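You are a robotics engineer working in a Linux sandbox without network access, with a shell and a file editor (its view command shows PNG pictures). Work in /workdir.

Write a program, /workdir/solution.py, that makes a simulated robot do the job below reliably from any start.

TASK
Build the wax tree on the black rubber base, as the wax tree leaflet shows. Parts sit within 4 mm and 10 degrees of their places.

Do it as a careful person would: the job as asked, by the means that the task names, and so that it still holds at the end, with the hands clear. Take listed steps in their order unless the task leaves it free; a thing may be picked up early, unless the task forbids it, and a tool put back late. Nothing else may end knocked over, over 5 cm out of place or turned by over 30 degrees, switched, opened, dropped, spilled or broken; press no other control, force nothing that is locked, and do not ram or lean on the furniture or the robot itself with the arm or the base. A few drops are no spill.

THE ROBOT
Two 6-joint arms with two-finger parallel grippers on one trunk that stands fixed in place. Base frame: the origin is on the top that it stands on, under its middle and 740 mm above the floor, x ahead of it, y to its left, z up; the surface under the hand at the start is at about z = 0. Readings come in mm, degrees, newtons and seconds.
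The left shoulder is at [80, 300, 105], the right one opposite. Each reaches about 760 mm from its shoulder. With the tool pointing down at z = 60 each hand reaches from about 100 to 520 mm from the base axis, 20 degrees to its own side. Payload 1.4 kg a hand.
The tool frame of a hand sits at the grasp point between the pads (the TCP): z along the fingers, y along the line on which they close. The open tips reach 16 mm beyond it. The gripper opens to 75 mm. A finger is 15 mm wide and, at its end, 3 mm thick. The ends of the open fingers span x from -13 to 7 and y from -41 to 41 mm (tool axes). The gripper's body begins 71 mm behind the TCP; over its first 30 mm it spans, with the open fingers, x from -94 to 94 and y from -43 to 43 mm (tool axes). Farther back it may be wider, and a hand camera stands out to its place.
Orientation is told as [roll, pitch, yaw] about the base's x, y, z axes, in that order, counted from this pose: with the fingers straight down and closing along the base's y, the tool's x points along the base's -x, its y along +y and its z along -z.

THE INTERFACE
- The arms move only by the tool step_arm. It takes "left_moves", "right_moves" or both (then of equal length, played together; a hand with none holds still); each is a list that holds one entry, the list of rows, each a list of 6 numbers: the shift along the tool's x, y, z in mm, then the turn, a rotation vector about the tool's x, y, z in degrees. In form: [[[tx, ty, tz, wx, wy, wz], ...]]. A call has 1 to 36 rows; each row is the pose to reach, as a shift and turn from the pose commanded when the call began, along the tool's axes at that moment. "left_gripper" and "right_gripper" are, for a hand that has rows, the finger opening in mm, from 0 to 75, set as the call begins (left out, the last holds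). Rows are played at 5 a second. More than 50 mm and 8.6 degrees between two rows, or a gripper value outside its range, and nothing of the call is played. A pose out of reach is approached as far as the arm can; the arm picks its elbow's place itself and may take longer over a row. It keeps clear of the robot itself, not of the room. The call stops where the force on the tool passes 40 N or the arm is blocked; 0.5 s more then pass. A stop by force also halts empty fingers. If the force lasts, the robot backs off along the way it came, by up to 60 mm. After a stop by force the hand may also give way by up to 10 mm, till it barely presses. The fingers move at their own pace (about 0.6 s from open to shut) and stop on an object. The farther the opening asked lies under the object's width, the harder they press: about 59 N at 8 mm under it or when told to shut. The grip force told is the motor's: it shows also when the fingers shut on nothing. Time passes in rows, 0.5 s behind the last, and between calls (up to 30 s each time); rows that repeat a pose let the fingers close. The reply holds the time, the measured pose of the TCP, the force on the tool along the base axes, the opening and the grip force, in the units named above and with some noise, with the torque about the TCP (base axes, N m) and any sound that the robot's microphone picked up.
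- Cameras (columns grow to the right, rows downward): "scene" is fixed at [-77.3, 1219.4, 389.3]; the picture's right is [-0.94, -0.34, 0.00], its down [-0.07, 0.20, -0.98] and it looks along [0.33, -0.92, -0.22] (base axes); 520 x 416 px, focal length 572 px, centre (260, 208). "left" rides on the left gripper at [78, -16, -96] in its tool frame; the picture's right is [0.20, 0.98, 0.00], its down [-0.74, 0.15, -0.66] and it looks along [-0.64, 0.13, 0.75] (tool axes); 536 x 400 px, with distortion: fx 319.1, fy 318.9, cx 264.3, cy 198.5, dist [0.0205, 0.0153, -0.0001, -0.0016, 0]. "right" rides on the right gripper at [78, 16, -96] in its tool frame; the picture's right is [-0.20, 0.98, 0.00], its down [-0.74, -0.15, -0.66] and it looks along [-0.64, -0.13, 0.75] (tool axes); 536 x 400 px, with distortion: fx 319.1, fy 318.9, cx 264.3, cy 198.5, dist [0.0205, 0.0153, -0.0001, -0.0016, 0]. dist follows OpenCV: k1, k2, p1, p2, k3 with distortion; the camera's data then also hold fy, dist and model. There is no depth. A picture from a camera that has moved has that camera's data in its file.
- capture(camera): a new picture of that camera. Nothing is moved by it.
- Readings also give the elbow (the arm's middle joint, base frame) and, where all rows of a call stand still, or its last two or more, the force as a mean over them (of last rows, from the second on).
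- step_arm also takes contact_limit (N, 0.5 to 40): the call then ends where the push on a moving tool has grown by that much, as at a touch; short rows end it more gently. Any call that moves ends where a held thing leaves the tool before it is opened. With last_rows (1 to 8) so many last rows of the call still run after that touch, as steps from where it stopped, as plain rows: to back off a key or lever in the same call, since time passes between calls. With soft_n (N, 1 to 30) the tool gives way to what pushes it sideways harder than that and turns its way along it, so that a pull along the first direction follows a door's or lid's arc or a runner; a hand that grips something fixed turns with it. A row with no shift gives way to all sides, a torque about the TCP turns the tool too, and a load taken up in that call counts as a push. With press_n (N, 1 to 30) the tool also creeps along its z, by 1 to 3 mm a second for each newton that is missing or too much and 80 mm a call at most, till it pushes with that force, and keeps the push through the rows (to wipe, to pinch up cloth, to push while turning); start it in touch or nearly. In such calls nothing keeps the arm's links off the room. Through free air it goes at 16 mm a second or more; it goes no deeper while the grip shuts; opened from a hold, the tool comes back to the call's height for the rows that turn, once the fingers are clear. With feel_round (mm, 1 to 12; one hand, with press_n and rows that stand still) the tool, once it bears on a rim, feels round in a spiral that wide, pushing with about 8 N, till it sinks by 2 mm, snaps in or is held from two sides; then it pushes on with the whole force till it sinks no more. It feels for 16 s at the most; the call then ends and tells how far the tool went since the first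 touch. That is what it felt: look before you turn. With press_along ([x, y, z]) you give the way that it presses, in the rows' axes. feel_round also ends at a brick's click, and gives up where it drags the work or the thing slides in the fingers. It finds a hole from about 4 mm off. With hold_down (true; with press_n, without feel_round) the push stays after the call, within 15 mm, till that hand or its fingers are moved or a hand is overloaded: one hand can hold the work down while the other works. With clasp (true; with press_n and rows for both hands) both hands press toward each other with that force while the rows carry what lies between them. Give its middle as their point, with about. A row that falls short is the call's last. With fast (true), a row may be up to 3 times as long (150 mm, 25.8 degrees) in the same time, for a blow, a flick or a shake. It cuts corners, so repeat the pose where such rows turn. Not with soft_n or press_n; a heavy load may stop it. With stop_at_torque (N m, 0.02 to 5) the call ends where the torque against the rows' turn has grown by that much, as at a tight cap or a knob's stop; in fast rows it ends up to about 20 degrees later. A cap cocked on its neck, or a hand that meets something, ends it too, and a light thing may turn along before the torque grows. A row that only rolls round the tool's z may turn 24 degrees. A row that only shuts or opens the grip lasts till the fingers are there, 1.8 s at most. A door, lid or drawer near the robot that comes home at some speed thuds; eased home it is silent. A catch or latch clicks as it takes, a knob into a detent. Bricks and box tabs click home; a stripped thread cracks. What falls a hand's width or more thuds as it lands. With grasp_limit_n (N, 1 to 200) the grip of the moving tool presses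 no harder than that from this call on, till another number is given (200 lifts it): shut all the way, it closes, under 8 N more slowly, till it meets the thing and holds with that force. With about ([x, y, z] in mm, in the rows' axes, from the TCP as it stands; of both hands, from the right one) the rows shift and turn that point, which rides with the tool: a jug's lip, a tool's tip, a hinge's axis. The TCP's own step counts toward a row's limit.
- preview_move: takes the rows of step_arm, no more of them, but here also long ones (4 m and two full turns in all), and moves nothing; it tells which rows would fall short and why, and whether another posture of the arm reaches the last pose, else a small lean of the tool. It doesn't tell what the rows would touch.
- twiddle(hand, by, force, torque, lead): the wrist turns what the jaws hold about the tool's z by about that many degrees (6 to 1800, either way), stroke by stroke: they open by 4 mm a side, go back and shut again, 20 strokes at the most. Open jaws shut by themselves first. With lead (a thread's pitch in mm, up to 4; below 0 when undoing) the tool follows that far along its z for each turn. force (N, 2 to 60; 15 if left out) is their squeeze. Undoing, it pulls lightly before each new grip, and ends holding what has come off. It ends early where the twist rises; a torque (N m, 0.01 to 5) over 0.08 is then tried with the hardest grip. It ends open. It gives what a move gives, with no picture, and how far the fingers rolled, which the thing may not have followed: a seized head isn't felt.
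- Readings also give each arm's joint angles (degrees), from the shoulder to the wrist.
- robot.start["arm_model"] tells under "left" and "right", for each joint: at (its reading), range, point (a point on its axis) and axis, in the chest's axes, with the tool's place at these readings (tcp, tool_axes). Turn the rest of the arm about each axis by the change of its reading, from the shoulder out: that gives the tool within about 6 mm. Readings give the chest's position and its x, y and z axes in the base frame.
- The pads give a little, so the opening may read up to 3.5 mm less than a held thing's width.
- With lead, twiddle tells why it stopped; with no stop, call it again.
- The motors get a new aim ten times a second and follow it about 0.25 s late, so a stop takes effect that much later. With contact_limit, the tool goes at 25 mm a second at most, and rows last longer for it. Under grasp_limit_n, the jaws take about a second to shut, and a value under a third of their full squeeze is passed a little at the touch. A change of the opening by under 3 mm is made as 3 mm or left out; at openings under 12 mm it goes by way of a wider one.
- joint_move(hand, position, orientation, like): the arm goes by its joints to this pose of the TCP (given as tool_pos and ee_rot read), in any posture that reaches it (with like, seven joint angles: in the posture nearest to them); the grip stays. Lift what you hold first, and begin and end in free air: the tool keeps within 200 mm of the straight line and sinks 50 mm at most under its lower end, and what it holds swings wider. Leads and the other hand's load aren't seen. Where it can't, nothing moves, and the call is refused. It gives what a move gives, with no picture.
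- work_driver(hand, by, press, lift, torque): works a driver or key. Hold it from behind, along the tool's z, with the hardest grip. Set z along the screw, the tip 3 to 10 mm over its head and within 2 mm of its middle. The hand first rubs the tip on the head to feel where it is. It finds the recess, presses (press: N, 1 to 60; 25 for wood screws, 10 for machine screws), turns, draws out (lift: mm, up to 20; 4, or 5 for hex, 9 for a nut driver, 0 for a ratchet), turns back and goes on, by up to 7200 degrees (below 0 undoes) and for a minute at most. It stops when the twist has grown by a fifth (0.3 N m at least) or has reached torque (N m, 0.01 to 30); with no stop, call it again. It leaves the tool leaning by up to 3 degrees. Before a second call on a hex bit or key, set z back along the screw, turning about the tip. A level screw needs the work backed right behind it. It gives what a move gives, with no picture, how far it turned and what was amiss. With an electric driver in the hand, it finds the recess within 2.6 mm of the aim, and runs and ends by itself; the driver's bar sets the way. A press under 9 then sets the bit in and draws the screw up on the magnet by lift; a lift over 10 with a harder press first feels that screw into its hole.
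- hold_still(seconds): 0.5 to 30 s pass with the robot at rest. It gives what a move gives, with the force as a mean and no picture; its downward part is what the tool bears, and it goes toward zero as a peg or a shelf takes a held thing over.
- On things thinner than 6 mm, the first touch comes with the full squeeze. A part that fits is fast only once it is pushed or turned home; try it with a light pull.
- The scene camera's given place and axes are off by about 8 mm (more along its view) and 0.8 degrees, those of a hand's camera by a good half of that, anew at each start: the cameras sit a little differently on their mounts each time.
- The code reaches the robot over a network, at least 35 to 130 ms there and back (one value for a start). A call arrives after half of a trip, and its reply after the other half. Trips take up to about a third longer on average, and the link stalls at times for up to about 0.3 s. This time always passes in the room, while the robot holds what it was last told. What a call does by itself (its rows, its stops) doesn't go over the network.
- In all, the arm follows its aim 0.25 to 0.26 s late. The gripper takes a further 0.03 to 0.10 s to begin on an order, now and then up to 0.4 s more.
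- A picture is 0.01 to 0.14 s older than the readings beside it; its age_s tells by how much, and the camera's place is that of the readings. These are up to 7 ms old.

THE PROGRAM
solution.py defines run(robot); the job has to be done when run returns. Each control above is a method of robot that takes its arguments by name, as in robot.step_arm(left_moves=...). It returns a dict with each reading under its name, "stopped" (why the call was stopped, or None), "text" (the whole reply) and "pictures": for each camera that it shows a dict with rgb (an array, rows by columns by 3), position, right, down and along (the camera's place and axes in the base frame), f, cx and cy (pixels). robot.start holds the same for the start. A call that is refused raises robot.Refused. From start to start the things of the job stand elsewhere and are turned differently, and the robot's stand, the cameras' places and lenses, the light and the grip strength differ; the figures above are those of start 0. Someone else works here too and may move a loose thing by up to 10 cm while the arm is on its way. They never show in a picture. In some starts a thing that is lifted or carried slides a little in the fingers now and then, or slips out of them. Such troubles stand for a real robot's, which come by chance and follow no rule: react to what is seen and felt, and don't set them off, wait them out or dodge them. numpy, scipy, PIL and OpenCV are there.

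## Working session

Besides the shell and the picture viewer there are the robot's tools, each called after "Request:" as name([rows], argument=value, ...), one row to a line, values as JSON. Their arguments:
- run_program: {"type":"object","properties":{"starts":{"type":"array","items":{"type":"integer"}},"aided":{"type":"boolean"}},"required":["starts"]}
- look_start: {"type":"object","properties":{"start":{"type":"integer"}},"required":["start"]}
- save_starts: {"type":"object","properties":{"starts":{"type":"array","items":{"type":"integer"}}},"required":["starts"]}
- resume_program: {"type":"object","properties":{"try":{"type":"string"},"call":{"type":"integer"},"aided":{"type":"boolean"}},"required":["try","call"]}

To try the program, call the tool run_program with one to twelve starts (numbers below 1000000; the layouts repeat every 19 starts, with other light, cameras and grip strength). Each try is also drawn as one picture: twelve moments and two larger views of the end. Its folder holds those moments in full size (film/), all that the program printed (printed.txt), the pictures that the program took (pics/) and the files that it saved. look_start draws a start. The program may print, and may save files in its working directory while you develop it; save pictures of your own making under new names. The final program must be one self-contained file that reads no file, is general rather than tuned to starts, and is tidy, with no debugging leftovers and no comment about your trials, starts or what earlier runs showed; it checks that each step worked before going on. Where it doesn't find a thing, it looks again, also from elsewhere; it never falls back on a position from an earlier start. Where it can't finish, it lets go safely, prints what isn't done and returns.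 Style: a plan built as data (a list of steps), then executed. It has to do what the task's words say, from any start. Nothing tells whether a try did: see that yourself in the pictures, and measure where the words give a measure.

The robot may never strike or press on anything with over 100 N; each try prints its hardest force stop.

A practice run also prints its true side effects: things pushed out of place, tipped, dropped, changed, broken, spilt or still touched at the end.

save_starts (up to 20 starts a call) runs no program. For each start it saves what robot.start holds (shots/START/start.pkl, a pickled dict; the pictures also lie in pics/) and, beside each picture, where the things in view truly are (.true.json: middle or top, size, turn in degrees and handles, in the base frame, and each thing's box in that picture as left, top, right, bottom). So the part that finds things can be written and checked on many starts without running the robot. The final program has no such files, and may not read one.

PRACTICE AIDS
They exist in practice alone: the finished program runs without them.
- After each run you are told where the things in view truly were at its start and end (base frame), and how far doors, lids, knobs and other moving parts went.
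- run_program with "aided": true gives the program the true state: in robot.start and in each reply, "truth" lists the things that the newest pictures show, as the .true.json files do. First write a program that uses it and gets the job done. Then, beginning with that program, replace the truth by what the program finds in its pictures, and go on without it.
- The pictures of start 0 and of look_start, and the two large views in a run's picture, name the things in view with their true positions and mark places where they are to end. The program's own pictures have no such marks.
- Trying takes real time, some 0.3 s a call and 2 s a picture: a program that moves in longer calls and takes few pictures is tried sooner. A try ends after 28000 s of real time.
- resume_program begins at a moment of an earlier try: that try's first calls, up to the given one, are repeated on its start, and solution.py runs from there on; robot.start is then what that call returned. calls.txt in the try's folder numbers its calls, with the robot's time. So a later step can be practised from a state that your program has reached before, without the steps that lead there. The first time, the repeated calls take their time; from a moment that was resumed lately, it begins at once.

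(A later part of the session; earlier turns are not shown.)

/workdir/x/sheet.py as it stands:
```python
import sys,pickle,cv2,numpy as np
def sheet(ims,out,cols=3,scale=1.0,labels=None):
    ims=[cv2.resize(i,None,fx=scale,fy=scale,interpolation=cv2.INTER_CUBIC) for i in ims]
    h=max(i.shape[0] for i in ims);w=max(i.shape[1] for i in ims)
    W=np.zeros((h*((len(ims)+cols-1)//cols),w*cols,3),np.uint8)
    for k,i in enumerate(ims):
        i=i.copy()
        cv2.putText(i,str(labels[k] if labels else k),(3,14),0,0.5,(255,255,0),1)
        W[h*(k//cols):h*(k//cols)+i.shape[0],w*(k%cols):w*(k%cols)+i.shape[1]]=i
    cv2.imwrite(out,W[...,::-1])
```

View /workdir/v/a.png

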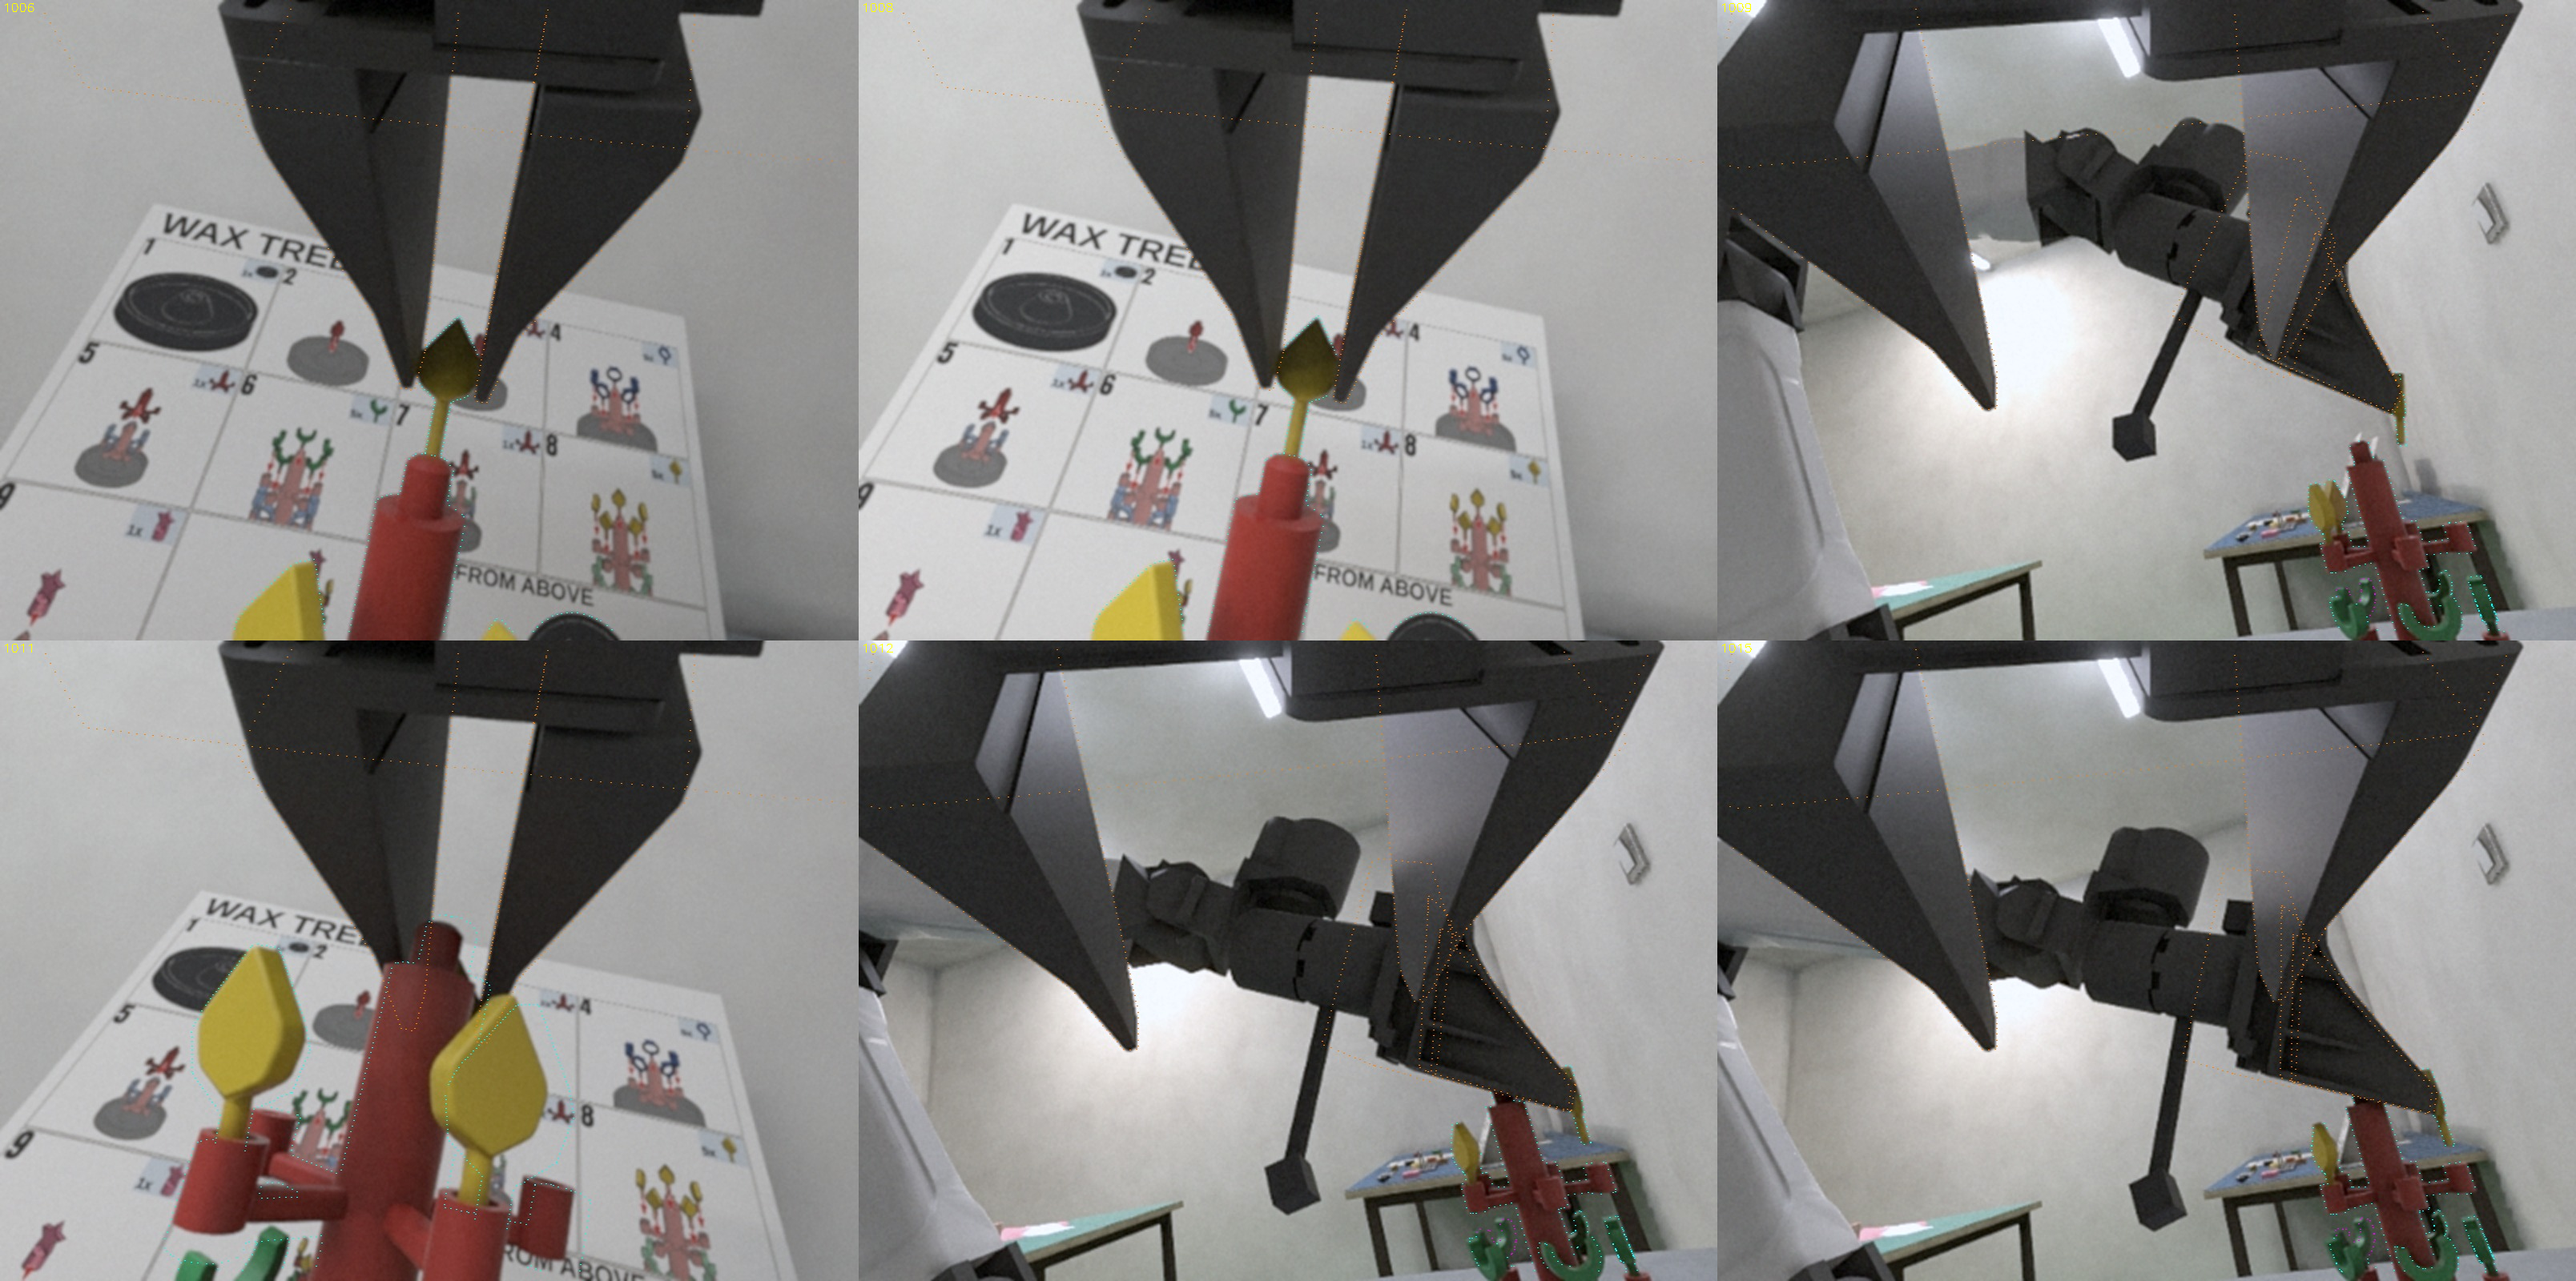

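```bash
cd /workdir && cat src/c_kinematics.py && cat src/h_pilot.py
```

```text
# ---------------------------------------------------------------- the arms' build
# Joints, from the foot out: swing, shoulder, elbow, wrist pitch, wrist side, roll.

FEET = {'left': (60, 300, 0), 'right': (60, -300, 0)}
LOWEST, HIGHEST = np.array([-145, -85, 25, -88, -88, -118]), np.array([145, 115, 173, 88, 88, 118])
STIFFNESS = np.array([80, 80, 80, 10, 10, 10]) * RAD  # N m for a degree
SWING, SHOULDER = np.eye(6)[:2]
FINGERS_DOWN = np.diag([-1.0, 1, -1, 1])
PINCH = np.array([-1, 0, 9])  # the point between the pads that holds a part


def finger(side):
    """A finger with its pad at y = 0, from sections of (front z, back x, back z, inner and outer y at front and back)."""
    sections = [(14.79, -5.99, 14.79, -0.36, 2.92, -0.36, 3.07), (-11.83, -30.14, -11.83, 0.91, 7.63, 0.91, 7.36),
                (-52.33, -82.61, -69.66, 2.84, 24.46, 3.67, 32.03), (-55, -80, -60, 2.97, 25.4, 3.2, 12)]
    corners = [[(6.4, a, z), (6.4, b, z), (x, c, back), (x, d, back)] for z, x, back, a, b, c, d in sections]
    return Shape([np.array(a + b) * [1, side, 1] for a, b in zip(corners, corners[1:])])


FINGERS = {side: finger(side) for side in (-1, 1)}
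PALM = Shape([slab([(9, -58), (-94, -69), (-94, -100), (9, -100)], 56)])
HAND = Shape([PALM.points, grid((60, 104), (-30, 30), (-84, -122)), grid((-120, 0), (-40, 40), (-100, -200))])
HEADROOM = np.where(HAND.points[:, 0] < 0, 13, 2)  # what each of its corners needs over the table
SELF_BALLS = np.array([(x, side * y, z, r) for side in (-1, 1)  # the robot keeps these off the axes of its own links
                       for x, y, z, r in [(84, 14, -115, 53), (-14, 45, -77, 62), (-4, 44, -6, 46)]])


def forward(joints):
    """The tool's pose in the frame of the foot, and the places of shoulder, elbow and the two wrist joints."""
    swing, shoulder, elbow, pitch, side, roll = np.moveaxis(np.radians(joints), -1, 0)[..., None]
    out, across = np.cos(swing) * X + np.sin(swing) * Y, np.cos(swing) * Y - np.sin(swing) * X

    def way(angle):
        return np.sin(angle) * out + np.cos(angle) * Z

    wrist, level = way(shoulder + elbow + pitch), way(shoulder + elbow + pitch + np.pi / 2)
    links = [105.05 * Z + 20 * out, 264 * way(shoulder), 252.24 * way(shoulder + elbow - 13.76 * RAD), 74 * wrist]
    knots = np.cumsum(np.stack(links, -2), -2)
    z, sideways = np.cos(side) * wrist + np.sin(side) * across, np.cos(side) * across - np.sin(side) * wrist
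    x, y = np.cos(roll) * level + np.sin(roll) * sideways, np.cos(roll) * sideways - np.sin(roll) * level
    T = np.zeros(x.shape[:-1] + (4, 4))
    T[..., :3, :] = np.stack([x, y, z, knots[..., 3, :] + 44 * x + 166.3 * z], -1)
    T[..., 3, 3] = 1
    return T, knots


def inverse(T):
    """The joints for tool poses in the frame of the foot; for a pose too far away the elbow is outside its range."""
    x, z = T[..., :3, 0], T[..., :3, 2]
    centre = T[..., :3, 3] - 44 * x - 166.3 * z - 105.05 * Z
    out = unit(centre * [1, 1, 0])
    across = np.cross(Z, out)
    slope = np.arctan2((z * out).sum(-1), z[..., 2]) % (2 * np.pi)
    level = np.cos(slope)[..., None] * out - np.sin(slope)[..., None] * Z
    roll = np.arctan2((x * np.cross(z, level)).sum(-1), (x * level).sum(-1))
    far, high = (centre * out).sum(-1) - 74 * np.sin(slope) - 20, centre[..., 2] - 74 * np.cos(slope)
    cosine = (far ** 2 + high ** 2 - 264 ** 2 - 252.24 ** 2) / (2 * 264 * 252.24)
    bend = np.arccos(np.clip(cosine, -1, 1))
    shoulder = np.arctan2(far, high) - np.arctan2(252.24 * np.sin(bend), 264 + 252.24 * cosine)
    elbow = bend + 13.76 * RAD
    side = np.arcsin(np.clip((z * across).sum(-1), -1, 1))
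    return np.stack([heading(out) * RAD, shoulder, elbow, slope - shoulder - elbow, side, roll], -1) / RAD


def leeway(joints):
    """About how many degrees are left till a joint's range ends or the hand meets its own arm."""
    T, knots = forward(joints)
    balls = np.einsum('...ij,kj->...ki', T[..., :3, :3], SELF_BALLS[:, :3]) + T[..., None, :3, 3] - knots[..., :1, :]
    left = np.minimum(joints - LOWEST, HIGHEST - joints).min(-1)
    for link, girth in (knots[..., 1:2, :] - knots[..., :1, :], 0), (-knots[..., :1, :], 11):
        along = np.clip((balls * link).sum(-1) / (link * link).sum(-1), 0, 1)[..., None]
        left = np.minimum(left, (norm(balls - along * link, axis=-1) - SELF_BALLS[:, 3] - girth).min(-1) / 3)
    return left


def jacobian(joints):
    """The tool's motion in its own axes for a degree of each joint."""
    T = forward(joints + 0.01 * np.eye(7, 6, -1))[0]
    return six_of(inv(T[0]) @ T[1:]).T / 0.01


def weight_torque(joints):
    T, knots = forward(joints + 0.01 * np.eye(7, 6, -1))
    energy = 9.81e-3 * (knots[..., 2] @ [0.7, 1.2, 0.725, 0.625] + 0.75 * T[:, 2] @ [-40, 0, -95, 1])
    return (energy[1:] - energy[0]) / (0.01 * RAD)


def friction(joints):
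    """By how many degrees each joint trails its aim, as it turns backward and as it turns forward."""
    load = weight_torque(joints) / STIFFNESS
    return np.array([0.45, 0.48, 0.5, 0.78, 0.66, 0.78]) + 0.15 * np.abs(load) + np.outer([-0.025, 0.025], load)


def raised(joints, height):
    """The joints that have the pads higher up; the hand tips as far as it must to get there."""
    pinch = forward(joints)[0] @ shift(PINCH)
    across = carry(turn(joints[0] * Z), Y) @ pinch[:3, :3]
    tips = np.arange(-30, 31, 2)
    options = inverse(shift(height * Z) @ pinch @ turn(np.outer(tips, across)) @ shift(-PINCH))
    return options[np.argmax(np.minimum(leeway(options), 3) - np.abs(tips) / 100)]


def grasp_pose(height, yaw, tilt):
    """The tool's pose when it pinches an upright axis at a height; a positive tilt lowers the camera."""
    return shift(height * Z) @ turn(np.multiply.outer(yaw, Z)) @ turn(np.multiply.outer(tilt, -Y)) @ FINGERS_DOWN @ shift(-PINCH)
# ---------------------------------------------------------------- getting about

def posture(reach, height, yaw, tilt):
    return inverse(shift(reach * X) @ grasp_pose(height, yaw, tilt))


def view_postures():
    ahead = np.array([posture(*choice) for choice in grid(range(130, 560, 60), range(70, 330, 50), (-50, -25, 0, 25, 50),
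                                                           range(-20, 71, 15))])
    ahead = ahead[leeway(ahead) > 4]
    swings = np.random.default_rng(0).uniform(0, 20, len(ahead))
    return np.vstack([ahead + np.outer(swings + first, SWING) for first in range(-120, 120, 20)])


TUCKED, ALOFT, VIEWS = posture(150, 180, 0, 14), posture(300, 340, 0, 55), view_postures()
PARKED = np.vstack([TUCKED + np.outer([0, 30, 60, 90], SWING), posture(300, 200, 0, 20) + 80 * SWING])  # for the left arm
MAST = np.array([(-0.25 * z, 0, z, 65) for z in range(20, 500, 60)])
COLUMNS = np.array([(x, y, z, 66) for x, y, _ in FEET.values() for z in (20, 60, 100)])
LINK_BALLS = np.array([(*np.maximum(1 - np.abs(np.arange(4) - at), 0), radius) for at, radius in  # as blends of the joints' places
                       [(0.6, 50), (0.8, 50), (1, 70), (1.2, 65), (1.4, 55), (1.6, 50), (1.8, 47), (2, 47), (2.5, 45), (3, 45)]])
HAND_BALLS = np.array([(85, 0, -100, 40), (35, 0, -110, 40), (-45, 0, -130, 55), (-85, 0, -166, 50)]
                      + [(x, side * y, z, r) for side in (-1, 1)
                         for x, y, z, r in [(-5, 38, -2, 32), (-20, 35, -45, 54), (-60, 30, -75, 55)]])
HAND_WIRE, FINGER_WIRES = HAND.wire(30), {side: shape.wire(14) for side, shape in FINGERS.items()}
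TABLE = grid(range(0, 620, 40), range(-480, 740, 40), [20])


def hand_wire(opening):
    return np.vstack([HAND_WIRE] + [wire + side * opening / 2 * Y for side, wire in FINGER_WIRES.items()])


class Pilot(World):
    """Moves the arms clear of all things, and points their cameras."""

    LEAFLET_FOOT = 460  # till the leaflet is found, it is taken to stand right behind the parts and all across the table
    OTHER_JOB = (300, 450)  # tall things may stand this far ahead, and this far to the right of the base
    MOST_VIEWS = 45

    def __init__(self, robot):
        super().__init__(robot)
        self.dice = np.random.default_rng(0)

    @staticmethod
    def arm_balls(arm, joints=None):
        joints = arm.joints if joints is None else joints
        links = LINK_BALLS[:, :4] @ carry(arm.foot.place(), forward(joints)[1])
        return np.r_[np.c_[links, LINK_BALLS[:, 4]], np.c_[carry(arm.poses(joints), HAND_BALLS[:, :3]), HAND_BALLS[:, 3]]]

    def obstacles(self, skipped=()):
        return np.vstack([MAST, COLUMNS] + [thing.balls() for thing in self.things if thing not in skipped])

    def load_balls(self, arm):
        balls = np.vstack([np.zeros((0, 4))] + [thing.balls() for thing in self.load(arm)])
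        return np.c_[carry(inv(arm.tool.place()), balls[:, :3]), balls[:, 3]]

    def clearance(self, arm, joints, opening, balls, load=True):
        """For each posture, the distance of hand, load and forearm from the nearest of some balls; 60 at the most."""
        local = carry(inv(arm.poses(joints)), balls[:, :3])
        near = (np.abs(local - [-8, 0, -75]) - balls[:, 3:] < [172, 130, 185]).all(-1)
        points, gaps = local[near], np.full(near.shape, np.inf)
        folded = np.c_[points[:, 0], np.abs(points[:, 1]) - opening / 2, points[:, 2]]
        from_fingers = np.maximum(FINGERS[1].distance(folded), norm(np.maximum(folded * [1, -1, 1] - [6.4, 0, 15], 0), axis=1))
        gaps[near] = np.min([from_fingers, HAND.distance(points)]
                            + [norm(points - ball[:3], axis=1) - ball[3] for ball in self.load_balls(arm) if load], axis=0)
        knots = carry(arm.foot.place(), forward(joints)[1])
        for ball in LINK_BALLS:
            gaps = np.minimum(gaps, cdist(ball[:4] @ knots, balls[:, :3]) - ball[4])
        return np.minimum((gaps - balls[:, 3]).min(1), 60)

    def corners(self, arm, joints, opening, load=True):
        balls = [ball[:3] + ball[3] * np.r_[np.eye(3), -np.eye(3)] for ball in self.load_balls(arm) if load]
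        return carry(arm.poses(joints), np.vstack([hand_wire(opening)] + balls))

    def room(self, corners):
        """How far hands are from the leaflet, from where the next job may be, and from the robot's back."""
        x, y, z = np.moveaxis(corners, -1, 0)
        leaflet = (corners - self.LEAFLET_FOOT * X) @ SHEET[:3, 2]
        for found in self.loose('leaflet')[-1:]:
            leaflet = LEAFLET.distance(carry(inv(found.pose), corners.reshape(-1, 3))).reshape(x.shape)
        base = max([thing.pose[1, 3] for thing in self.loose('base')], default=FEET['left'][1])
        other_job = np.maximum(self.OTHER_JOB[0] - x, y - base + self.OTHER_JOB[1])
        return np.minimum(np.minimum(leaflet, other_job), x + 120).min(-1)

    def route(self, arm, goal, opening, balls):
        """The postures through which the way to a goal is short and clear, and many postures along that way."""
        ends = np.array([arm.joints, goal])
        stops = [*ends, *arm.trail[-6:], *(TUCKED + np.outer(self.dice.uniform(0, 30) + np.arange(-105, 90, 30), SWING))]
        for joints in *ends, ends.mean(0):
            stops += [joints + share * (toward - joints) * (1 - SWING) for toward in (ALOFT, TUCKED) for share in (0.2, 0.5, 1)]
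            stops += [raised(joints, 40), raised(joints, 100), joints + 20 * SWING, joints - 20 * SWING, joints - 15 * SHOULDER]
        stops = np.array(stops)
        counts = 2 + (norm((stops[:, None] - stops) * [1, 1, 1, 0.7, 0.5, 0.3], axis=-1) / 2).astype(int)

        def margins(way):
            corners = self.corners(arm, way, opening)
            return np.c_[self.clearance(arm, way, opening, balls), corners[..., 2].min(1) - Ground.CLUTTER - 6,
                         self.room(corners), 4 * leeway(way)]

        def risk(way):
            left = margins(way)
            return np.inf if (left < least).any() else (np.maximum(28 - left[:, :3], 0) ** 2).sum() / 15

        costs, ways, least = counts + 5.0, {}, np.minimum(margins(ends).min(0), 12) - 4
        while True:
            before, legs, last = dijkstra(costs, indices=0, return_predecessors=True)[1], [], 1
            if before[last] < 0:
                raise Trouble(f'the {arm.side} arm has no free way')
            while last:
                legs.insert(0, (before[last], last))
                last = before[last]
            if all(leg in ways for leg in legs):
                return [stops[last] for _, last in legs], np.vstack([ways[leg] for leg in legs])
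            for leg in set(legs) - set(ways):
                ways[leg] = np.linspace(*stops[list(leg)], counts[leg])
                costs[leg] += risk(ways[leg])

    def drive(self, arm, goal, opening=None):
        """Takes an arm to a posture, round the things and the other arm."""
        balls = np.r_[self.obstacles(self.load(arm)), self.arm_balls(arm.mate)]
        for joints in self.route(arm, goal, max(arm.opening, opening or 0), balls)[0]:
            arm.trail.append(arm.joints)
            arm.glide(joints, opening)

    def travel(self, arm, goal, opening=None):
        """Takes an arm to a posture; the other arm folds up and swings aside first if it is in the way."""
        other, width = arm.mate, max(arm.opening, opening or 0)
        way = np.vstack([self.route(arm, goal, width, self.obstacles(self.load(arm)))[1], raised(goal, -50)])

        def gap(joints):
            return min(self.clearance(arm, way, width, self.arm_balls(other, joints)).min(), 50)

        if gap(other.joints) < 50:
            self.drive(other, max(PARKED * np.where(SWING, np.sign(other.stand[1, 3]), 1), key=gap))
        self.drive(arm, goal, opening)

    @staticmethod
    def in_sight(arm, views, points, radius):
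        """For each posture and point: whether a ball there is in plain view past the open fingers, and the way to it."""
        cameras, lens = arm.poses(views) @ arm.camera.pose, arm.lens
        back = inv(arm.camera.pose)
        hand = [Solid('black', shape, back @ shift(side * 37.5 * Y)) for side, shape in FINGERS.items()]
        free = cv2.distanceTransform(np.pad(1 - lens.paint(hand + [Solid('black', PALM, back)]), 1), cv2.DIST_L2, 3)
        seen = carry(inv(cameras).astype(np.float32), points.astype(np.float32))
        pixels = seen[..., :2] / np.maximum(seen[..., 2:], 1) * lens.focal + lens.centre + 1
        column, row = np.moveaxis(np.clip(pixels, 0, lens.size + 1).astype(int), -1, 0)
        return free[row, column] * seen[..., 2] > radius * lens.focal[0], points - cameras[:, None, :3, 3]

    def coverage(self, arm, views, things):
        """How well, from 0 to 1, each posture shows each spot of the table, and each of some things from a new side."""
        plain, ways = self.in_sight(arm, views, np.vstack([TABLE] + [thing.middle() for thing in things]), 22)
        far = norm(ways, axis=-1)
        shares = plain * np.clip((420 - far) / 130, 0, 1) * np.clip(-2.5 * ways[..., 2] / far - 0.8, 0, 1)
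        for i, thing in enumerate(things, len(TABLE)):
            for before in thing.misses + thing.sights * (not thing.checked) if self.oriented(arm) else self.bearings:
                shares[:, i] *= ways[:, i] @ before < (Thing.APART - 0.02) * far[:, i]
        return shares

    def best_view(self, arm, views, merits, balls):
        """The posture of the highest merit that is well clear of all things and has a way to it, and that merit."""
        for batch in np.array_split(np.argsort(-merits)[:1500], 15):
            corners = self.corners(arm, views[batch], 75)
            clear = (self.clearance(arm, views[batch], 75, balls) > 40) & (self.room(corners) > 25)
            for i in batch[clear & (corners[..., 2].min(1) > 85) & (merits[batch] > 0)][:1]:
                with suppress(Trouble):
                    self.route(arm, views[i], 75, balls)
                    return merits[i], views[i]
        return 0, None

    def survey(self, found, views=MOST_VIEWS):
        """Looks over the table till `found()` holds and no thing is in doubt; first where things were lost or are known to be."""
        fresh = np.ones(len(TABLE))
        for _ in range(views):
            doubtful = [thing for thing in self.things if (thing.misses or not thing.checked) and len(thing.misses) < 3
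                        and not isinstance(thing.parent, Tool) and not any(below.misses for below in thing.stack()[1:])]
            if found() and not any(thing.proven for thing in doubtful) and all(map(self.oriented, self.arms)):
                break
            landmarks = [thing for thing in self.things if thing.proven and not thing.kind.foot]
            anchors = self.losses or [thing.middle() for thing in self.things if thing.proven] or [self.arms[0].tool.place()[:3, 3]]
            away = norm((TABLE[:, None] - anchors)[..., :2], axis=-1).min(1)
            weights = np.r_[fresh * (0.02 + 1 / (1 + (away / 130) ** 4)) * (not found()),
                            [3 + 12 * thing.proven for thing in doubtful]]
            options = []
            for arm in self.arms if self.loose('base') else self.arms[:1]:
                stride = norm((VIEWS - arm.joints) * [1, 1, 1, 0.5, 0.5, 0.3], axis=1)
                some = (stride > 12) & (self.dice.random(len(VIEWS)) < 0.33)
                if self.oriented(arm):
                    merits = self.coverage(arm, VIEWS[some], doubtful) @ weights * (0.3 if arm.held else 1)
                else:
                    merits = self.coverage(arm, VIEWS[some], landmarks)[:, len(TABLE):].sum(1) * 30
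                balls = np.r_[self.obstacles(self.load(arm)), self.arm_balls(arm.mate, TUCKED)]
                options.append((*self.best_view(arm, VIEWS[some], merits / (1 + (stride[some] / 70) ** 2), balls), arm))
            merit, view, arm = max(options, key=lambda option: option[0])
            if not merit:
                break
            self.travel(arm, view, None if arm.held else 75)
            covered = self.coverage(arm, arm.joints[None], doubtful)[0] * self.oriented(arm)
            verdicts, eye = self.look(arm, explore=True), arm.camera.place()[:3, 3]
            fresh *= 1 - 0.8 * covered[:len(TABLE)]
            for thing in itertools.compress(doubtful, covered[len(TABLE):] > 0.5):
                if thing.parent:  # it may be hidden by the rest of the tree
                    thing.note(thing.misses or thing.sights, eye)
                elif thing not in verdicts:
                    self.judge(thing, False, eye)
        for thing in [thing for thing in self.things if not thing.proven]:
            self.forget(thing)
        self.ground.end = max([self.ground.end] + [wheel.pose[1, 3] + CUP_CIRCLE for wheel in self.loose('wheel')])

    def watch(self, arm, point, goal):
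        """Brings the other camera to where it sees a point from the side while an arm works there; gives its arm or none."""
        other = arm.mate
        views = np.vstack([other.joints, VIEWS])
        plain, ways = (a[:, 0] for a in self.in_sight(other, views, point[None], 42))
        far, sight = norm(ways, axis=1), unit(point - (arm.poses(goal) @ arm.camera.pose)[:3, 3])
        merits = plain * norm(np.cross(unit(ways), sight), axis=1) ** 2 / np.maximum(far, 220)
        solids = [solid._replace(pose=arm.poses(goal) @ inv(arm.tool.place()) @ solid.pose) for solid in arm.solids()]
        solids += [Solid('', thing.kind.shape, thing.place()) for thing in self.things if thing is not arm.held]
        for spot in point, point + 12 * Z:
            hidden = np.zeros(plain.sum(), bool)
            for _, shape, pose in solids:
                hidden |= np.isfinite(shape.hit(carry(inv(pose), spot), -unit(ways[plain]) @ pose[:3, :3]))
            merits[plain] *= 1 - 0.5 * hidden
        merits /= 1 + norm(views - other.joints, axis=1) ** 0.5 / 25
        balls = np.r_[self.obstacles(), self.arm_balls(arm), self.arm_balls(arm, goal)]
        merit, view = self.best_view(other, views, merits, balls)
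        if merit and norm(view - other.joints) > 0:
            self.drive(other, view, 75)
        return [other] if merit else []
```

```bash
cd /workdir && cat dev/util.py | head -150; ls runs | tail -40; ls runs/078_start173/ck_* | wc -l; grep -h '^PICK' runs/07[0-6]_*/printed.txt | sed -E 's/^PICK [0-9]+ (left|right) ([a-z]+)\(.*width ([0-9]+).*/\1 \2 \3/' | sort | uniq -c | sort -k3,3 -k1,1nr
```

```text
import sys,pickle,time,re
sys.path.insert(0,'/workdir/x');sys.path.insert(0,'/workdir/dev')
import wax
from wax import *
from sheet import sheet
np.set_printoptions(precision=2,suppress=True,linewidth=200)
def overlay(W,arm,pic,sc=2,gamma=.8):
    im=cv2.resize((255*(pic.rgb.clip(0,255)/255)**gamma).astype(np.uint8),None,fx=sc,fy=sc,interpolation=cv2.INTER_CUBIC)
    hands,things=W.solids(arm)
    for t,s in list(things.items())+[(None,h) for h in hands]:
        P,N=pic.contour(s,W.hiding(arm,t) if t else [])
        c=(255,128,0) if t is None else (255,0,255) if t.misses else (0,255,255) if t.proven else (255,255,255)
        for u in((pic.pixels(carry(s.pose,P))+.5)*sc).astype(int): im[u[1],u[0]]=c;im[u[1],u[0]-1]=c
    return im[::-1,::-1].copy()
def desc(t):
    T=t.place();return f"{t.name}({T[0,3]:.1f},{T[1,3]:.1f},{T[2,3]:.1f} y{heading(T[:3,0]):.0f} l{lean(T):.1f} e{len(t.sights)} m{len(t.misses)})"
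class Rec:
    """robot proxy that counts calls and logs replies"""
    def __init__(s,robot):
        s._r=robot;s.start=robot.start;s.Refused=robot.Refused;s.n=0;s.last=robot.start;s.log=[];s.t0=time.time();s.truth=None;s.where={}
    def __getattr__(s,name):
        if name.startswith('_'): raise AttributeError(name)
        def f(**k):
            s.n+=1;r=getattr(s._r,name)(**k)
            if name!='capture': s.last=r
            else: s.truth=r.get('truth')
            ex={a:b for a,b in r.items() if not a.startswith(('left','right','chest','truth','pictures','text','time_s')) and b}
            if ex: print('   !!',s.n,name,ex)
            tx=[l for l in r['text'].splitlines() if not l.startswith(('left_','right_','chest','time_s','truth'))]
            key=re.sub(r'[-0-9.]','',str(tx)[:150])
            if tx and name=='step_arm' and (key not in s.where or 'short' in key): print('   !!',s.n,str(tx)[:400]);s.where[key]=1
            for t in r.get('truth') or []:
                if 'base' in t['name'] or 'board' in t['name']:
                    p=np.array(t['centre']);q=s.where.get(t['name'],p)
                    if norm(p-q)>1.9: print('   !! moved',s.n,t['name'],q,p)
                    s.where[t['name']]=p
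            return r
        return f
    def __getstate__(s): return {'n':s.n}
def snap(W,arm,tag):
    cv2.imwrite(f'o_{W.robot.n:04d}_{arm.side[0]}_{tag}.jpg',overlay(W,arm,W.lastpic)[...,::-1],[1,92])
_cap=World.capture
def cap(s,arm):
    World.lastpic=_cap(s,arm);return World.lastpic
World.capture=cap
def save(W,extra=None):
    pickle.dump((W,extra),open(f'ck_{W.robot.n}.pkl','wb'));print('CHECKPOINT',W.robot.n)
class _Any(tuple):
    def __new__(c,*a): return tuple.__new__(c,a)
class _U(pickle.Unpickler):
    def find_class(s,m,n): return _Any if n=='Step' else super().find_class(m,n)
def unpickle(path):
    W,extra=_U(open(path,'rb')).load();W.plan=wax.PLAN;W.__dict__.setdefault('touch_ups',Counter());W.__dict__.setdefault('dead_ends',Counter());W.__dict__.setdefault('sweeps',Counter());W.ground.__dict__.setdefault('end',370);W.__dict__.setdefault('detours',Counter());W.__dict__.setdefault('reopened',set());[(a.__dict__.setdefault('trail',[]),a.__dict__.setdefault('strays',np.zeros(6))) for a in W.arms];W.arms[0].mate,W.arms[1].mate=W.arms[::-1];return W,extra
def load(path,R):
    W,extra=unpickle(path);R.n=W.robot.n;W.robot=R
    for a in W.arms: a.robot=R
    return W,extra
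def tree(W):
    o=[]
    for st in PLAN:
        sit=sorted(W.sitting(st).items(),key=lambda p:heading(p[1].pose[:3,3]))
        if sit: o.append(st.part[:2]+' '+' '.join((lambda f:f"{f.twist:+.0f}/{f.tilt:.0f}"+(f"(b{f.beside:.1f} h{f.height:.1f})" if max(f.beside,abs(f.height))>1.5 else ''))(seat.offset(t))+'?'*len(t.misses) for t,seat in sit))
    print('TREE',' | '.join(o))
def instrument(R,every=True):
    ol=World.look;oln=World.learn;ot=World.track;notes=[]
    def learn(s,rates,fit,floor):
        o=oln(s,rates,fit,floor);notes.append(f'{fit.share:.2f}/{fit.count}/{o[1]:.0f}');return o
    def track(s,p,arm,t,*a):
        M,H=t.seen_from(arm.camera);sg=np.sqrt(np.linalg.eigvalsh((H@s.belief.spread@H.T)[:2,:2])[-1])
        n=len(notes);r=ot(s,p,arm,t,*a)
        if len(notes)>n and t.kind.foot and sg>5: notes[-1]+=f'~{sg:.0f}'
        if len(notes)>n: notes[-1]=t.name[:2]+('*' if t.parent and not isinstance(t.parent,Thing) else '')+notes[-1]
        elif r is False: notes.append(t.name[:2]+'MISS')
        return r
    def look(s,arm,explore=False,steady=()):
        notes.clear();before=list(s.things);seen=ol(s,arm,explore,steady)
        o=f"{R.n} t{R.last['time_s']} look {arm.side[0]} "+' '.join(notes)
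        new=[desc(t) for t in s.things if t not in before];lost=[desc(t) for t in before if t not in s.things]
        if new:o+=f' NEW {new}'
        if lost:o+=f' LOST {lost}'
        print(o)
        f=getattr(World,'focus',None)
        if f and f[0] in s.things:
            t,seat=f;M,H=t.seen_from(seat.parent);print('      in seat',six_of(inv(seat.place())@t.place()),'sd',np.sqrt(np.diag(H@s.belief.spread@H.T))[:3],'on',six_of(seat.parent.place()) if seat.parent else '')
        if every: snap(s,arm,'')
        back=inv(arm.camera.place())
        pickle.dump(dict(n=R.n,truth=R.truth,side=arm.side,cam=arm.camera.place(),tools=[(back@a.tool.place(),a.opening) for a in s.arms],things=[(t.name,back@t.place(),seen.get(t),len(t.misses)) for t in s.things]),open('looks.pkl','ab'))
        return seen
    World.look=look;World.learn=learn;World.track=track
    on=Arm.nudge;og=Arm.glide;ogr=Arm.grip;op=Arm.play;om=Arm.mend;osk=Arm.sink;opr=Arm.press;oput=Fitter.put
    def nudge(a,c):
        q=a.joints;tag[0]='nudge';on(a,c);print('      nudge',c,'got',a.joints-q)
    def glide(a,g,*b,**k):
        tag[0]='glide'
        try: og(a,g,*b,**k)
        finally: print('      glide',a.side,g.round(),'err',a.joints-g,a.tool.place()[:3,3].round(),'F',a.force)
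    def mend(a,g,r):
        print('      error',r@(g-a.joints));return om(a,g,r)
    def grip(a,*b,**k):
        tag[0]='grip';ogr(a,*b,**k);print('      grip',b,a.opening,R.last[a.side+'_gripper_force'])
    def sink(a,p,d):
        q=a.joints;tag[0]='sink';osk(a,p,d);print(f'      SINK {d:.1f}',a.joints-q,'F',a.force)
    def press(a,g,p,f):
        q=a.joints;tag[0]='press';opr(a,g,p,f);print('      PRESS',f,g-q,'got',a.joints-q,'F',R.log[-2]['F'])
    def play(a,rows,*b,**k):
        e=dict(n=R.n,side=a.side,tag=tag[0],q0=a.joints,aim0=a.aim,rows=np.vstack(rows),held=a.held and a.held.name)
        op(a,rows,*b,**k);e.update(q1=a.joints,F=a.force);R.log.append(e);pickle.dump(e,open('moves.pkl','ab'))
    def put(s,arm,seat,*b):
        World.focus=(arm.held,seat)
        try: return oput(s,arm,seat,*b)
        finally: World.focus=None
    opick=Fitter.approach;oadv=Builder.advance
    def pick(s,arm,t,g,w,*a):
        print('PICK',R.n,arm.side,desc(t),'width',w,'tilt %.0f'%((180-lean(g))*-np.sign(g[2,0])));opick(s,arm,t,g,w,*a)
    def advance(s,step):
        save(s);tree(s)
        return oadv(s,step)
    ost=Fitter.straighten
    def straighten(s,arm,t,g,w,seat):
        print('STRAIGHTEN',R.n,t.name,np.array(seat.offset(t)))
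        World.focus=(t,seat)
        try: ost(s,arm,t,g,w,seat)
        finally: World.focus=None;print('STRAIGHTENED',R.n,t.name,np.array(seat.offset(t)))
    Fitter.straighten=straighten
    ors=World.respin
    def respin(s,p,t,*a):
        q=t.pose;r=ors(s,p,t,*a)
        if r: print('RESPIN',R.n,t.name,six_of(inv(q)@t.pose)[3:])
        return r
    World.respin=respin
    opk=Fitter.pick
    def pk(s,arm,t,g,w): opk(s,arm,t,g,w);print('in hand',six_of(t.pose@g))
    Fitter.pick=pk
    och=Builder.choose
    def choose(s,*a):
        t=time.time();r=och(s,*a);print('choose cost %.0f'%r.cost,'relay' if r.seat and not r.seat.parent else '','%.1f s'%(time.time()-t));return r
    Builder.choose=choose
    osw=Fitter.sweep
    def sweep(s,t):
        t0=time.time();b=min(s.strokes(t),key=lambda k:k[0],default=None)
        print('   !! SWEEP',R.n,desc(t),b and (round(b[0]) if b[0]<1e9 else 'inf',b[1].side,b[2][:3,3].round(),b[3][:3,3].round(),round(180-lean(b[2]))),'%.1f s'%(time.time()-t0))
        return osw(s,t)
    Fitter.sweep=sweep
    Fitter.approach=pick;Builder.advance=advance
    tag=[''];Arm.nudge=nudge;Arm.glide=glide;Arm.grip=grip;Arm.play=play;Arm.mend=mend;Arm.sink=sink;Arm.press=press;Fitter.put=put
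def records(path):
    f=open(path,'rb')
    while True:
        try: yield pickle.load(f)
        except EOFError: return
071_start149
071_start150
071_start151
071_start152
071_start153
071_start154
071_start155
071_start156
071_start157
072_start156
073_start156
074_start156
075_start156
076_start158
076_start159
076_start160
076_start161
076_start162
076_start163
076_start164
076_start165
076_start166
076_start167
076_start168
076_start169
077_start170
077_start171
077_start172
077_start173
077_start174
077_start175
077_start176
077_start177
077_start178
077_start179
077_start180
077_start181
078_start173
079_start173
080_start173
21
     19 left button 19
     13 right button 19
      2 left button 18
      1 left button 21
      1 left button 22
     80 left crescent 6
     71 right crescent 6
      9 right crescent 23
      8 left crescent 23
      3 right crescent 22
      3 right crescent 30
      1 left crescent 22
      1 right crescent 12
      1 right crescent 27
    126 left drop 6
     24 right drop 6
     14 left drop 17
      4 right drop 17
      3 left drop 18
      3 left drop 37
      1 left drop 24
      1 left drop 25
      1 left drop 5
      1 right drop 18
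     91 right ring 6
     71 left ring 6
      6 right ring 22
      5 left ring 22
      2 left ring 23
      1 left ring 18
      1 left ring 24
      1 right ring 23
      1 right ring 38
     18 left star 7
     11 right star 7
      6 right star 30
      2 left star 19
      2 left star 30
      1 left star 41
      1 right star 31
      1 right star 33
      1 right star 41
      1 right star 43
     87 left wheel 19
      9 right wheel 19
```

```bash
cd /workdir && cat src/b_shapes.py | sed -n 1,200p
```

```text
# ---------------------------------------------------------------- solids

class Shape:
    """A solid made of convex pieces, each given by its corners."""

    def __init__(self, pieces):
        self.points = np.vstack(pieces)
        bounds = np.cumsum([0] + [len(piece) for piece in pieces])
        self.pieces = [slice(a, b) for a, b in zip(bounds, bounds[1:])]
        planes, ends, sides = [], [], []
        for piece in self.pieces:
            hull = ConvexHull(self.points[piece])
            normals = hull.equations[:, :3]
            face, other = np.repeat(np.arange(len(normals)), 3), hull.neighbors.ravel()
            crease = (face < other) & ((normals[face] * normals[other]).sum(1) < 1 - 1e-7)
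            ends.append(hull.simplices[:, [[1, 2], [0, 2], [0, 1]]].reshape(-1, 2)[crease] + piece.start)
            sides.append(np.stack([normals[face[crease]], normals[other[crease]]], 1))
            planes.append(np.unique(hull.equations.round(5), axis=0))
        self.ends, self.sides = np.vstack(ends), np.vstack(sides)
        self.planes = np.vstack(planes).astype(np.float32)
        self.first_planes = np.cumsum([0] + [len(p) for p in planes[:-1]])
        self.middle = (self.points.min(0) + self.points.max(0)) / 2
        self.radius = norm(self.points - self.middle, axis=1).max()

    def hit(self, eye, rays):
        """How far each ray goes from the eye till it meets the solid."""
        reach = np.full(len(rays), np.inf)
        to = self.middle - eye
        near = to @ to - (rays @ to) ** 2 < self.radius ** 2
        if near.any():
            rate = self.planes[:, :3] @ rays[near].T.astype(np.float32)
            rate[rate == 0] = 1e-9
            t = -(self.planes @ np.r_[eye, 1]).astype(np.float32)[:, None] / rate
            enter = np.maximum.reduceat(np.where(rate < 0, t, 0), self.first_planes)
            leave = np.minimum.reduceat(np.where(rate > 0, t, np.inf), self.first_planes)
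            reach[near] = np.where(enter < leave, enter, np.inf).min(0)
        return reach

    def outline(self, eye, step, grazing):
        """Points on the pieces' outlines, `step` radians apart as the eye sees them, and their outward normals.
        A flat top is left out if it is seen at less than the grazing angle."""
        a, b = self.points[self.ends[:, 0]], self.points[self.ends[:, 1]]
        facing = (self.sides * unit(eye - a)[:, None]).sum(2)
        on = (facing.prod(1) < 0) & ~((self.sides[..., 2] > 0.9999) & (facing > 0) & (facing < grazing)).any(1)
        a, b = a[on], b[on]
        across = np.cross(unit(a - eye), unit(b - eye))
        outward = unit(across) * np.sign((across * self.sides[on].sum(1)).sum(1))[:, None]
        length = norm(across, axis=1)
        total = np.cumsum(length)
        at = np.arange(step / 2, length.sum() - 1e-9, step)
        i = np.searchsorted(total, at)
        share = ((total[i] - at) / length[i])[:, None]
        return a[i] * share + b[i] * (1 - share), outward[i]

    def wire(self, step):
        """Points along all edges, no farther apart than a step."""
        points = [np.linspace(a, b, 2 + int(norm(a - b) / step)) for a, b in self.points[self.ends]]
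        return np.unique(np.vstack(points).round(3), axis=0)

    def distance(self, points):
        """A lower bound of each point's distance from the solid."""
        beyond = self.planes[:, :3] @ points.T.astype(np.float32) + self.planes[:, 3:]
        return np.min([piece.max(0) for piece in np.split(beyond, self.first_planes[1:])], axis=0)


def lathe(profile, sides=20):
    angles = np.arange(sides) * 2 * np.pi / sides
    widen = 1 + (np.pi / sides) ** 2 / 6
    return np.array([[widen * r * np.cos(a), widen * r * np.sin(a), z] for r, z in profile for a in angles])


def slab(polygon, half):
    return np.array([[x, y, z] for x, z in polygon for y in (-half, half)])


def bevelled(outer, inner, half, bevel):
    return np.vstack([slab(outer, half - bevel), slab(inner, half)])


def arc(radius, height, angles):
    return np.c_[radius * np.sin(np.radians(angles)), height - radius * np.cos(np.radians(angles))]


def band(outer, inner, half, bevel):
    inset = unit(outer - inner) * bevel
    pairs = [slice(i, i + 2) for i in range(len(outer) - 1)]
    return [bevelled(np.r_[outer[p], inner[p]], np.r_[(outer - inset)[p], (inner + inset)[p]], half, bevel) for p in pairs]


# ---------------------------------------------------------------- the kit
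# A part's frame has its origin at the part's lower end and its z upward along the tree; flat parts lie in its x-z plane.

Kind = namedtuple('Kind', 'colour shape balls period foot lying grips depth')
Grip = namedtuple('Grip', 'height width headings cost')
Kind.__doc__ = """balls: spheres that wrap it; period: the turn after which it looks the same (0: round); foot: its height
where it is kept; lying: its tilts and rolls when it has fallen over; depth: how far it slides into or onto its seat."""

SPOKES = [turn(72 * k * Z) for k in range(5)]
CUP_CIRCLE = 31
ALL_ROUND = ()
ON_FACE, ON_EDGE, ON_HEAD = (90, 0), (81, 90), (180, 0)
SHEET = shift(44.5 * Z) @ turn(-60 * Y)  # the leaflet is told by the black disc in its lower right corner
SHEET_CORNERS = carry(SHEET, np.array([(-51, -85, 0), (251, -85, 0), (251, 335, 0), (-51, 335, 0)]))
LEAFLET = Shape([np.r_[SHEET_CORNERS, grid([168], (-85, 335), [0])]])


def peg(top):
    return lathe([(5, top - 12), (5, top - 1.5), (3.7, top)])


def stem(top):
    return lathe([(1.5, 0), (2.05, 0.7), (2.05, top)], 12)


def wheel_pieces():
    cup = lathe([(5, 0), (5, 12.4)], 16) + CUP_CIRCLE * Y
    spoke = carry(turn(-90 * X), lathe([(2.75, 7), (2.75, 28)], 12)) + 3 * Z
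    return [lathe([(9.5, 0), (9.5, 46)], 28), peg(57)] + [carry(T, piece) for T in SPOKES for piece in (cup, spoke)]


def ring_pieces():
    angles = np.linspace(0, 360, 21)
    head = bevelled(grid((-5.56, 5.56), (34.94, 37.56)), grid((-5.15, 5.15), (35.35, 37.15)), 4.18, 0.41)
    return [stem(15.8), head] + band(arc(11.05, 25.84, angles), arc(8.73, 25.84, angles), 3.02, 0.69)


def crescent_pieces():
    span = np.linspace(-1, 1, 13)
    return [stem(15.7)] + band(arc(11.51, 26.2, 110.9 * span), arc(7.49, 27.56, 102.5 * span), 2.91, 0.31)


def drop_pieces():
    side = [(6.79, 18.4), (8.6, 24.52), (7.15, 27.83)]
    polygon = np.array([(0, 14.17), (0, 37.74)] + side + [(-x, z) for x, z in side])
    return [stem(16.2), bevelled(polygon, polygon - 0.5 * unit(polygon - [0, 24]), 2.93, 0.5)]


def star_pieces():
    rays = [slab(np.r_[arc(16.6, 30.1, [a]), arc(7.5, 30.1, [a - 36, a + 36, a + 180])], 2.9) for a in range(180, 540, 72)]
    return [lathe([(9.5, 0), (9.5, 15.2)], 28), lathe([(4, 14), (4, 30)], 12)] + rays


def mirrored(balls):
    return np.array([(side * x, 0, z, radius) for x, z, radius in balls for side in ((-1, 1) if x else (0,))], float)


def pattern(colour, pieces, balls, face_height, widest_height, width):
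    grips = [Grip(face_height, 6, (0, 180), 0), Grip(widest_height, width, (90, 270), 25)]
    return Kind(colour, Shape(pieces), mirrored(balls + [(0, 3, 3), (0, 10, 4)]), 180, 5, [ON_FACE, ON_EDGE], grips, 9)


KINDS = {
    'base': Kind('black', Shape([lathe([(55.2, 0), (55.2, 18)], 64), lathe([(14, 17), (9, 26)])]),
                 np.array([(0, 0, 15, 12)] + [(x, y, 7, 13) for x, y in arc(45, 0, range(0, 360, 24))]), 0, 0, [], [], 0),
    'leaflet': Kind('black', Shape([carry(SHEET, lathe([(34.5, 0), (34.5, 0.1)], 48))]),
                    np.c_[np.vstack(np.linspace(SHEET_CORNERS[:3], SHEET_CORNERS[1:], 9)), [8] * 27], 360, 0, [], [], 0),
    'button': Kind('red', Shape([lathe([(3.8, 0), (4.95, 1.4), (4.95, 19)]), lathe([(9.5, 18), (9.5, 30)], 28), peg(41)]),
                   mirrored([(0, 6, 6.5), (0, 24, 11), (0, 36, 6)]), 0, 0, [(90, 0)],
                   [Grip(25, 19, ALL_ROUND, 0), Grip(32, 19, ALL_ROUND, 8)], 18),
    'wheel': Kind('red', Shape(wheel_pieces()),
                  np.array([(0, 0, z, 10.5) for z in (9, 19, 29, 40)] + [(0, 0, 52, 6)]
                           + [(*carry(T, CUP_CIRCLE * Y + 6 * Z), 7.5) for T in SPOKES]), 72, 0, [(120, 0)],
                  [Grip(34, 19, ALL_ROUND, 0), Grip(44, 19, ALL_ROUND, 5)], 11),
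    'star': Kind('pink', Shape(star_pieces()), mirrored([(0, 8, 11), (6, 22, 7), (9, 33, 7), (0, 41, 6)]), 180, 0,
                 [(90, 0), (97, 35), (97, -35)],
                 [Grip(29, 7, (0, 180), 0), Grip(9, 19, (-22, 22, 158, 202), 8), Grip(33, 30, (90, 270), 20)], 11),
    'ring': pattern('blue', ring_pieces(), [(5.5, 21, 6), (5.5, 32, 6)], 28, 25.8, 22),
    'crescent': pattern('green', crescent_pieces(), [(8, 26, 5), (4, 19, 5)], 21.5, 26, 23),
    'drop': pattern('yellow', drop_pieces(), [(4, 23, 5.5), (0, 32, 5.5)], 25, 24.5, 17),
}
BOARD = Shape([grid((-15, 15), (-15, 15), (0, 15.5))])  # the bit of its board round a pattern's stem
```

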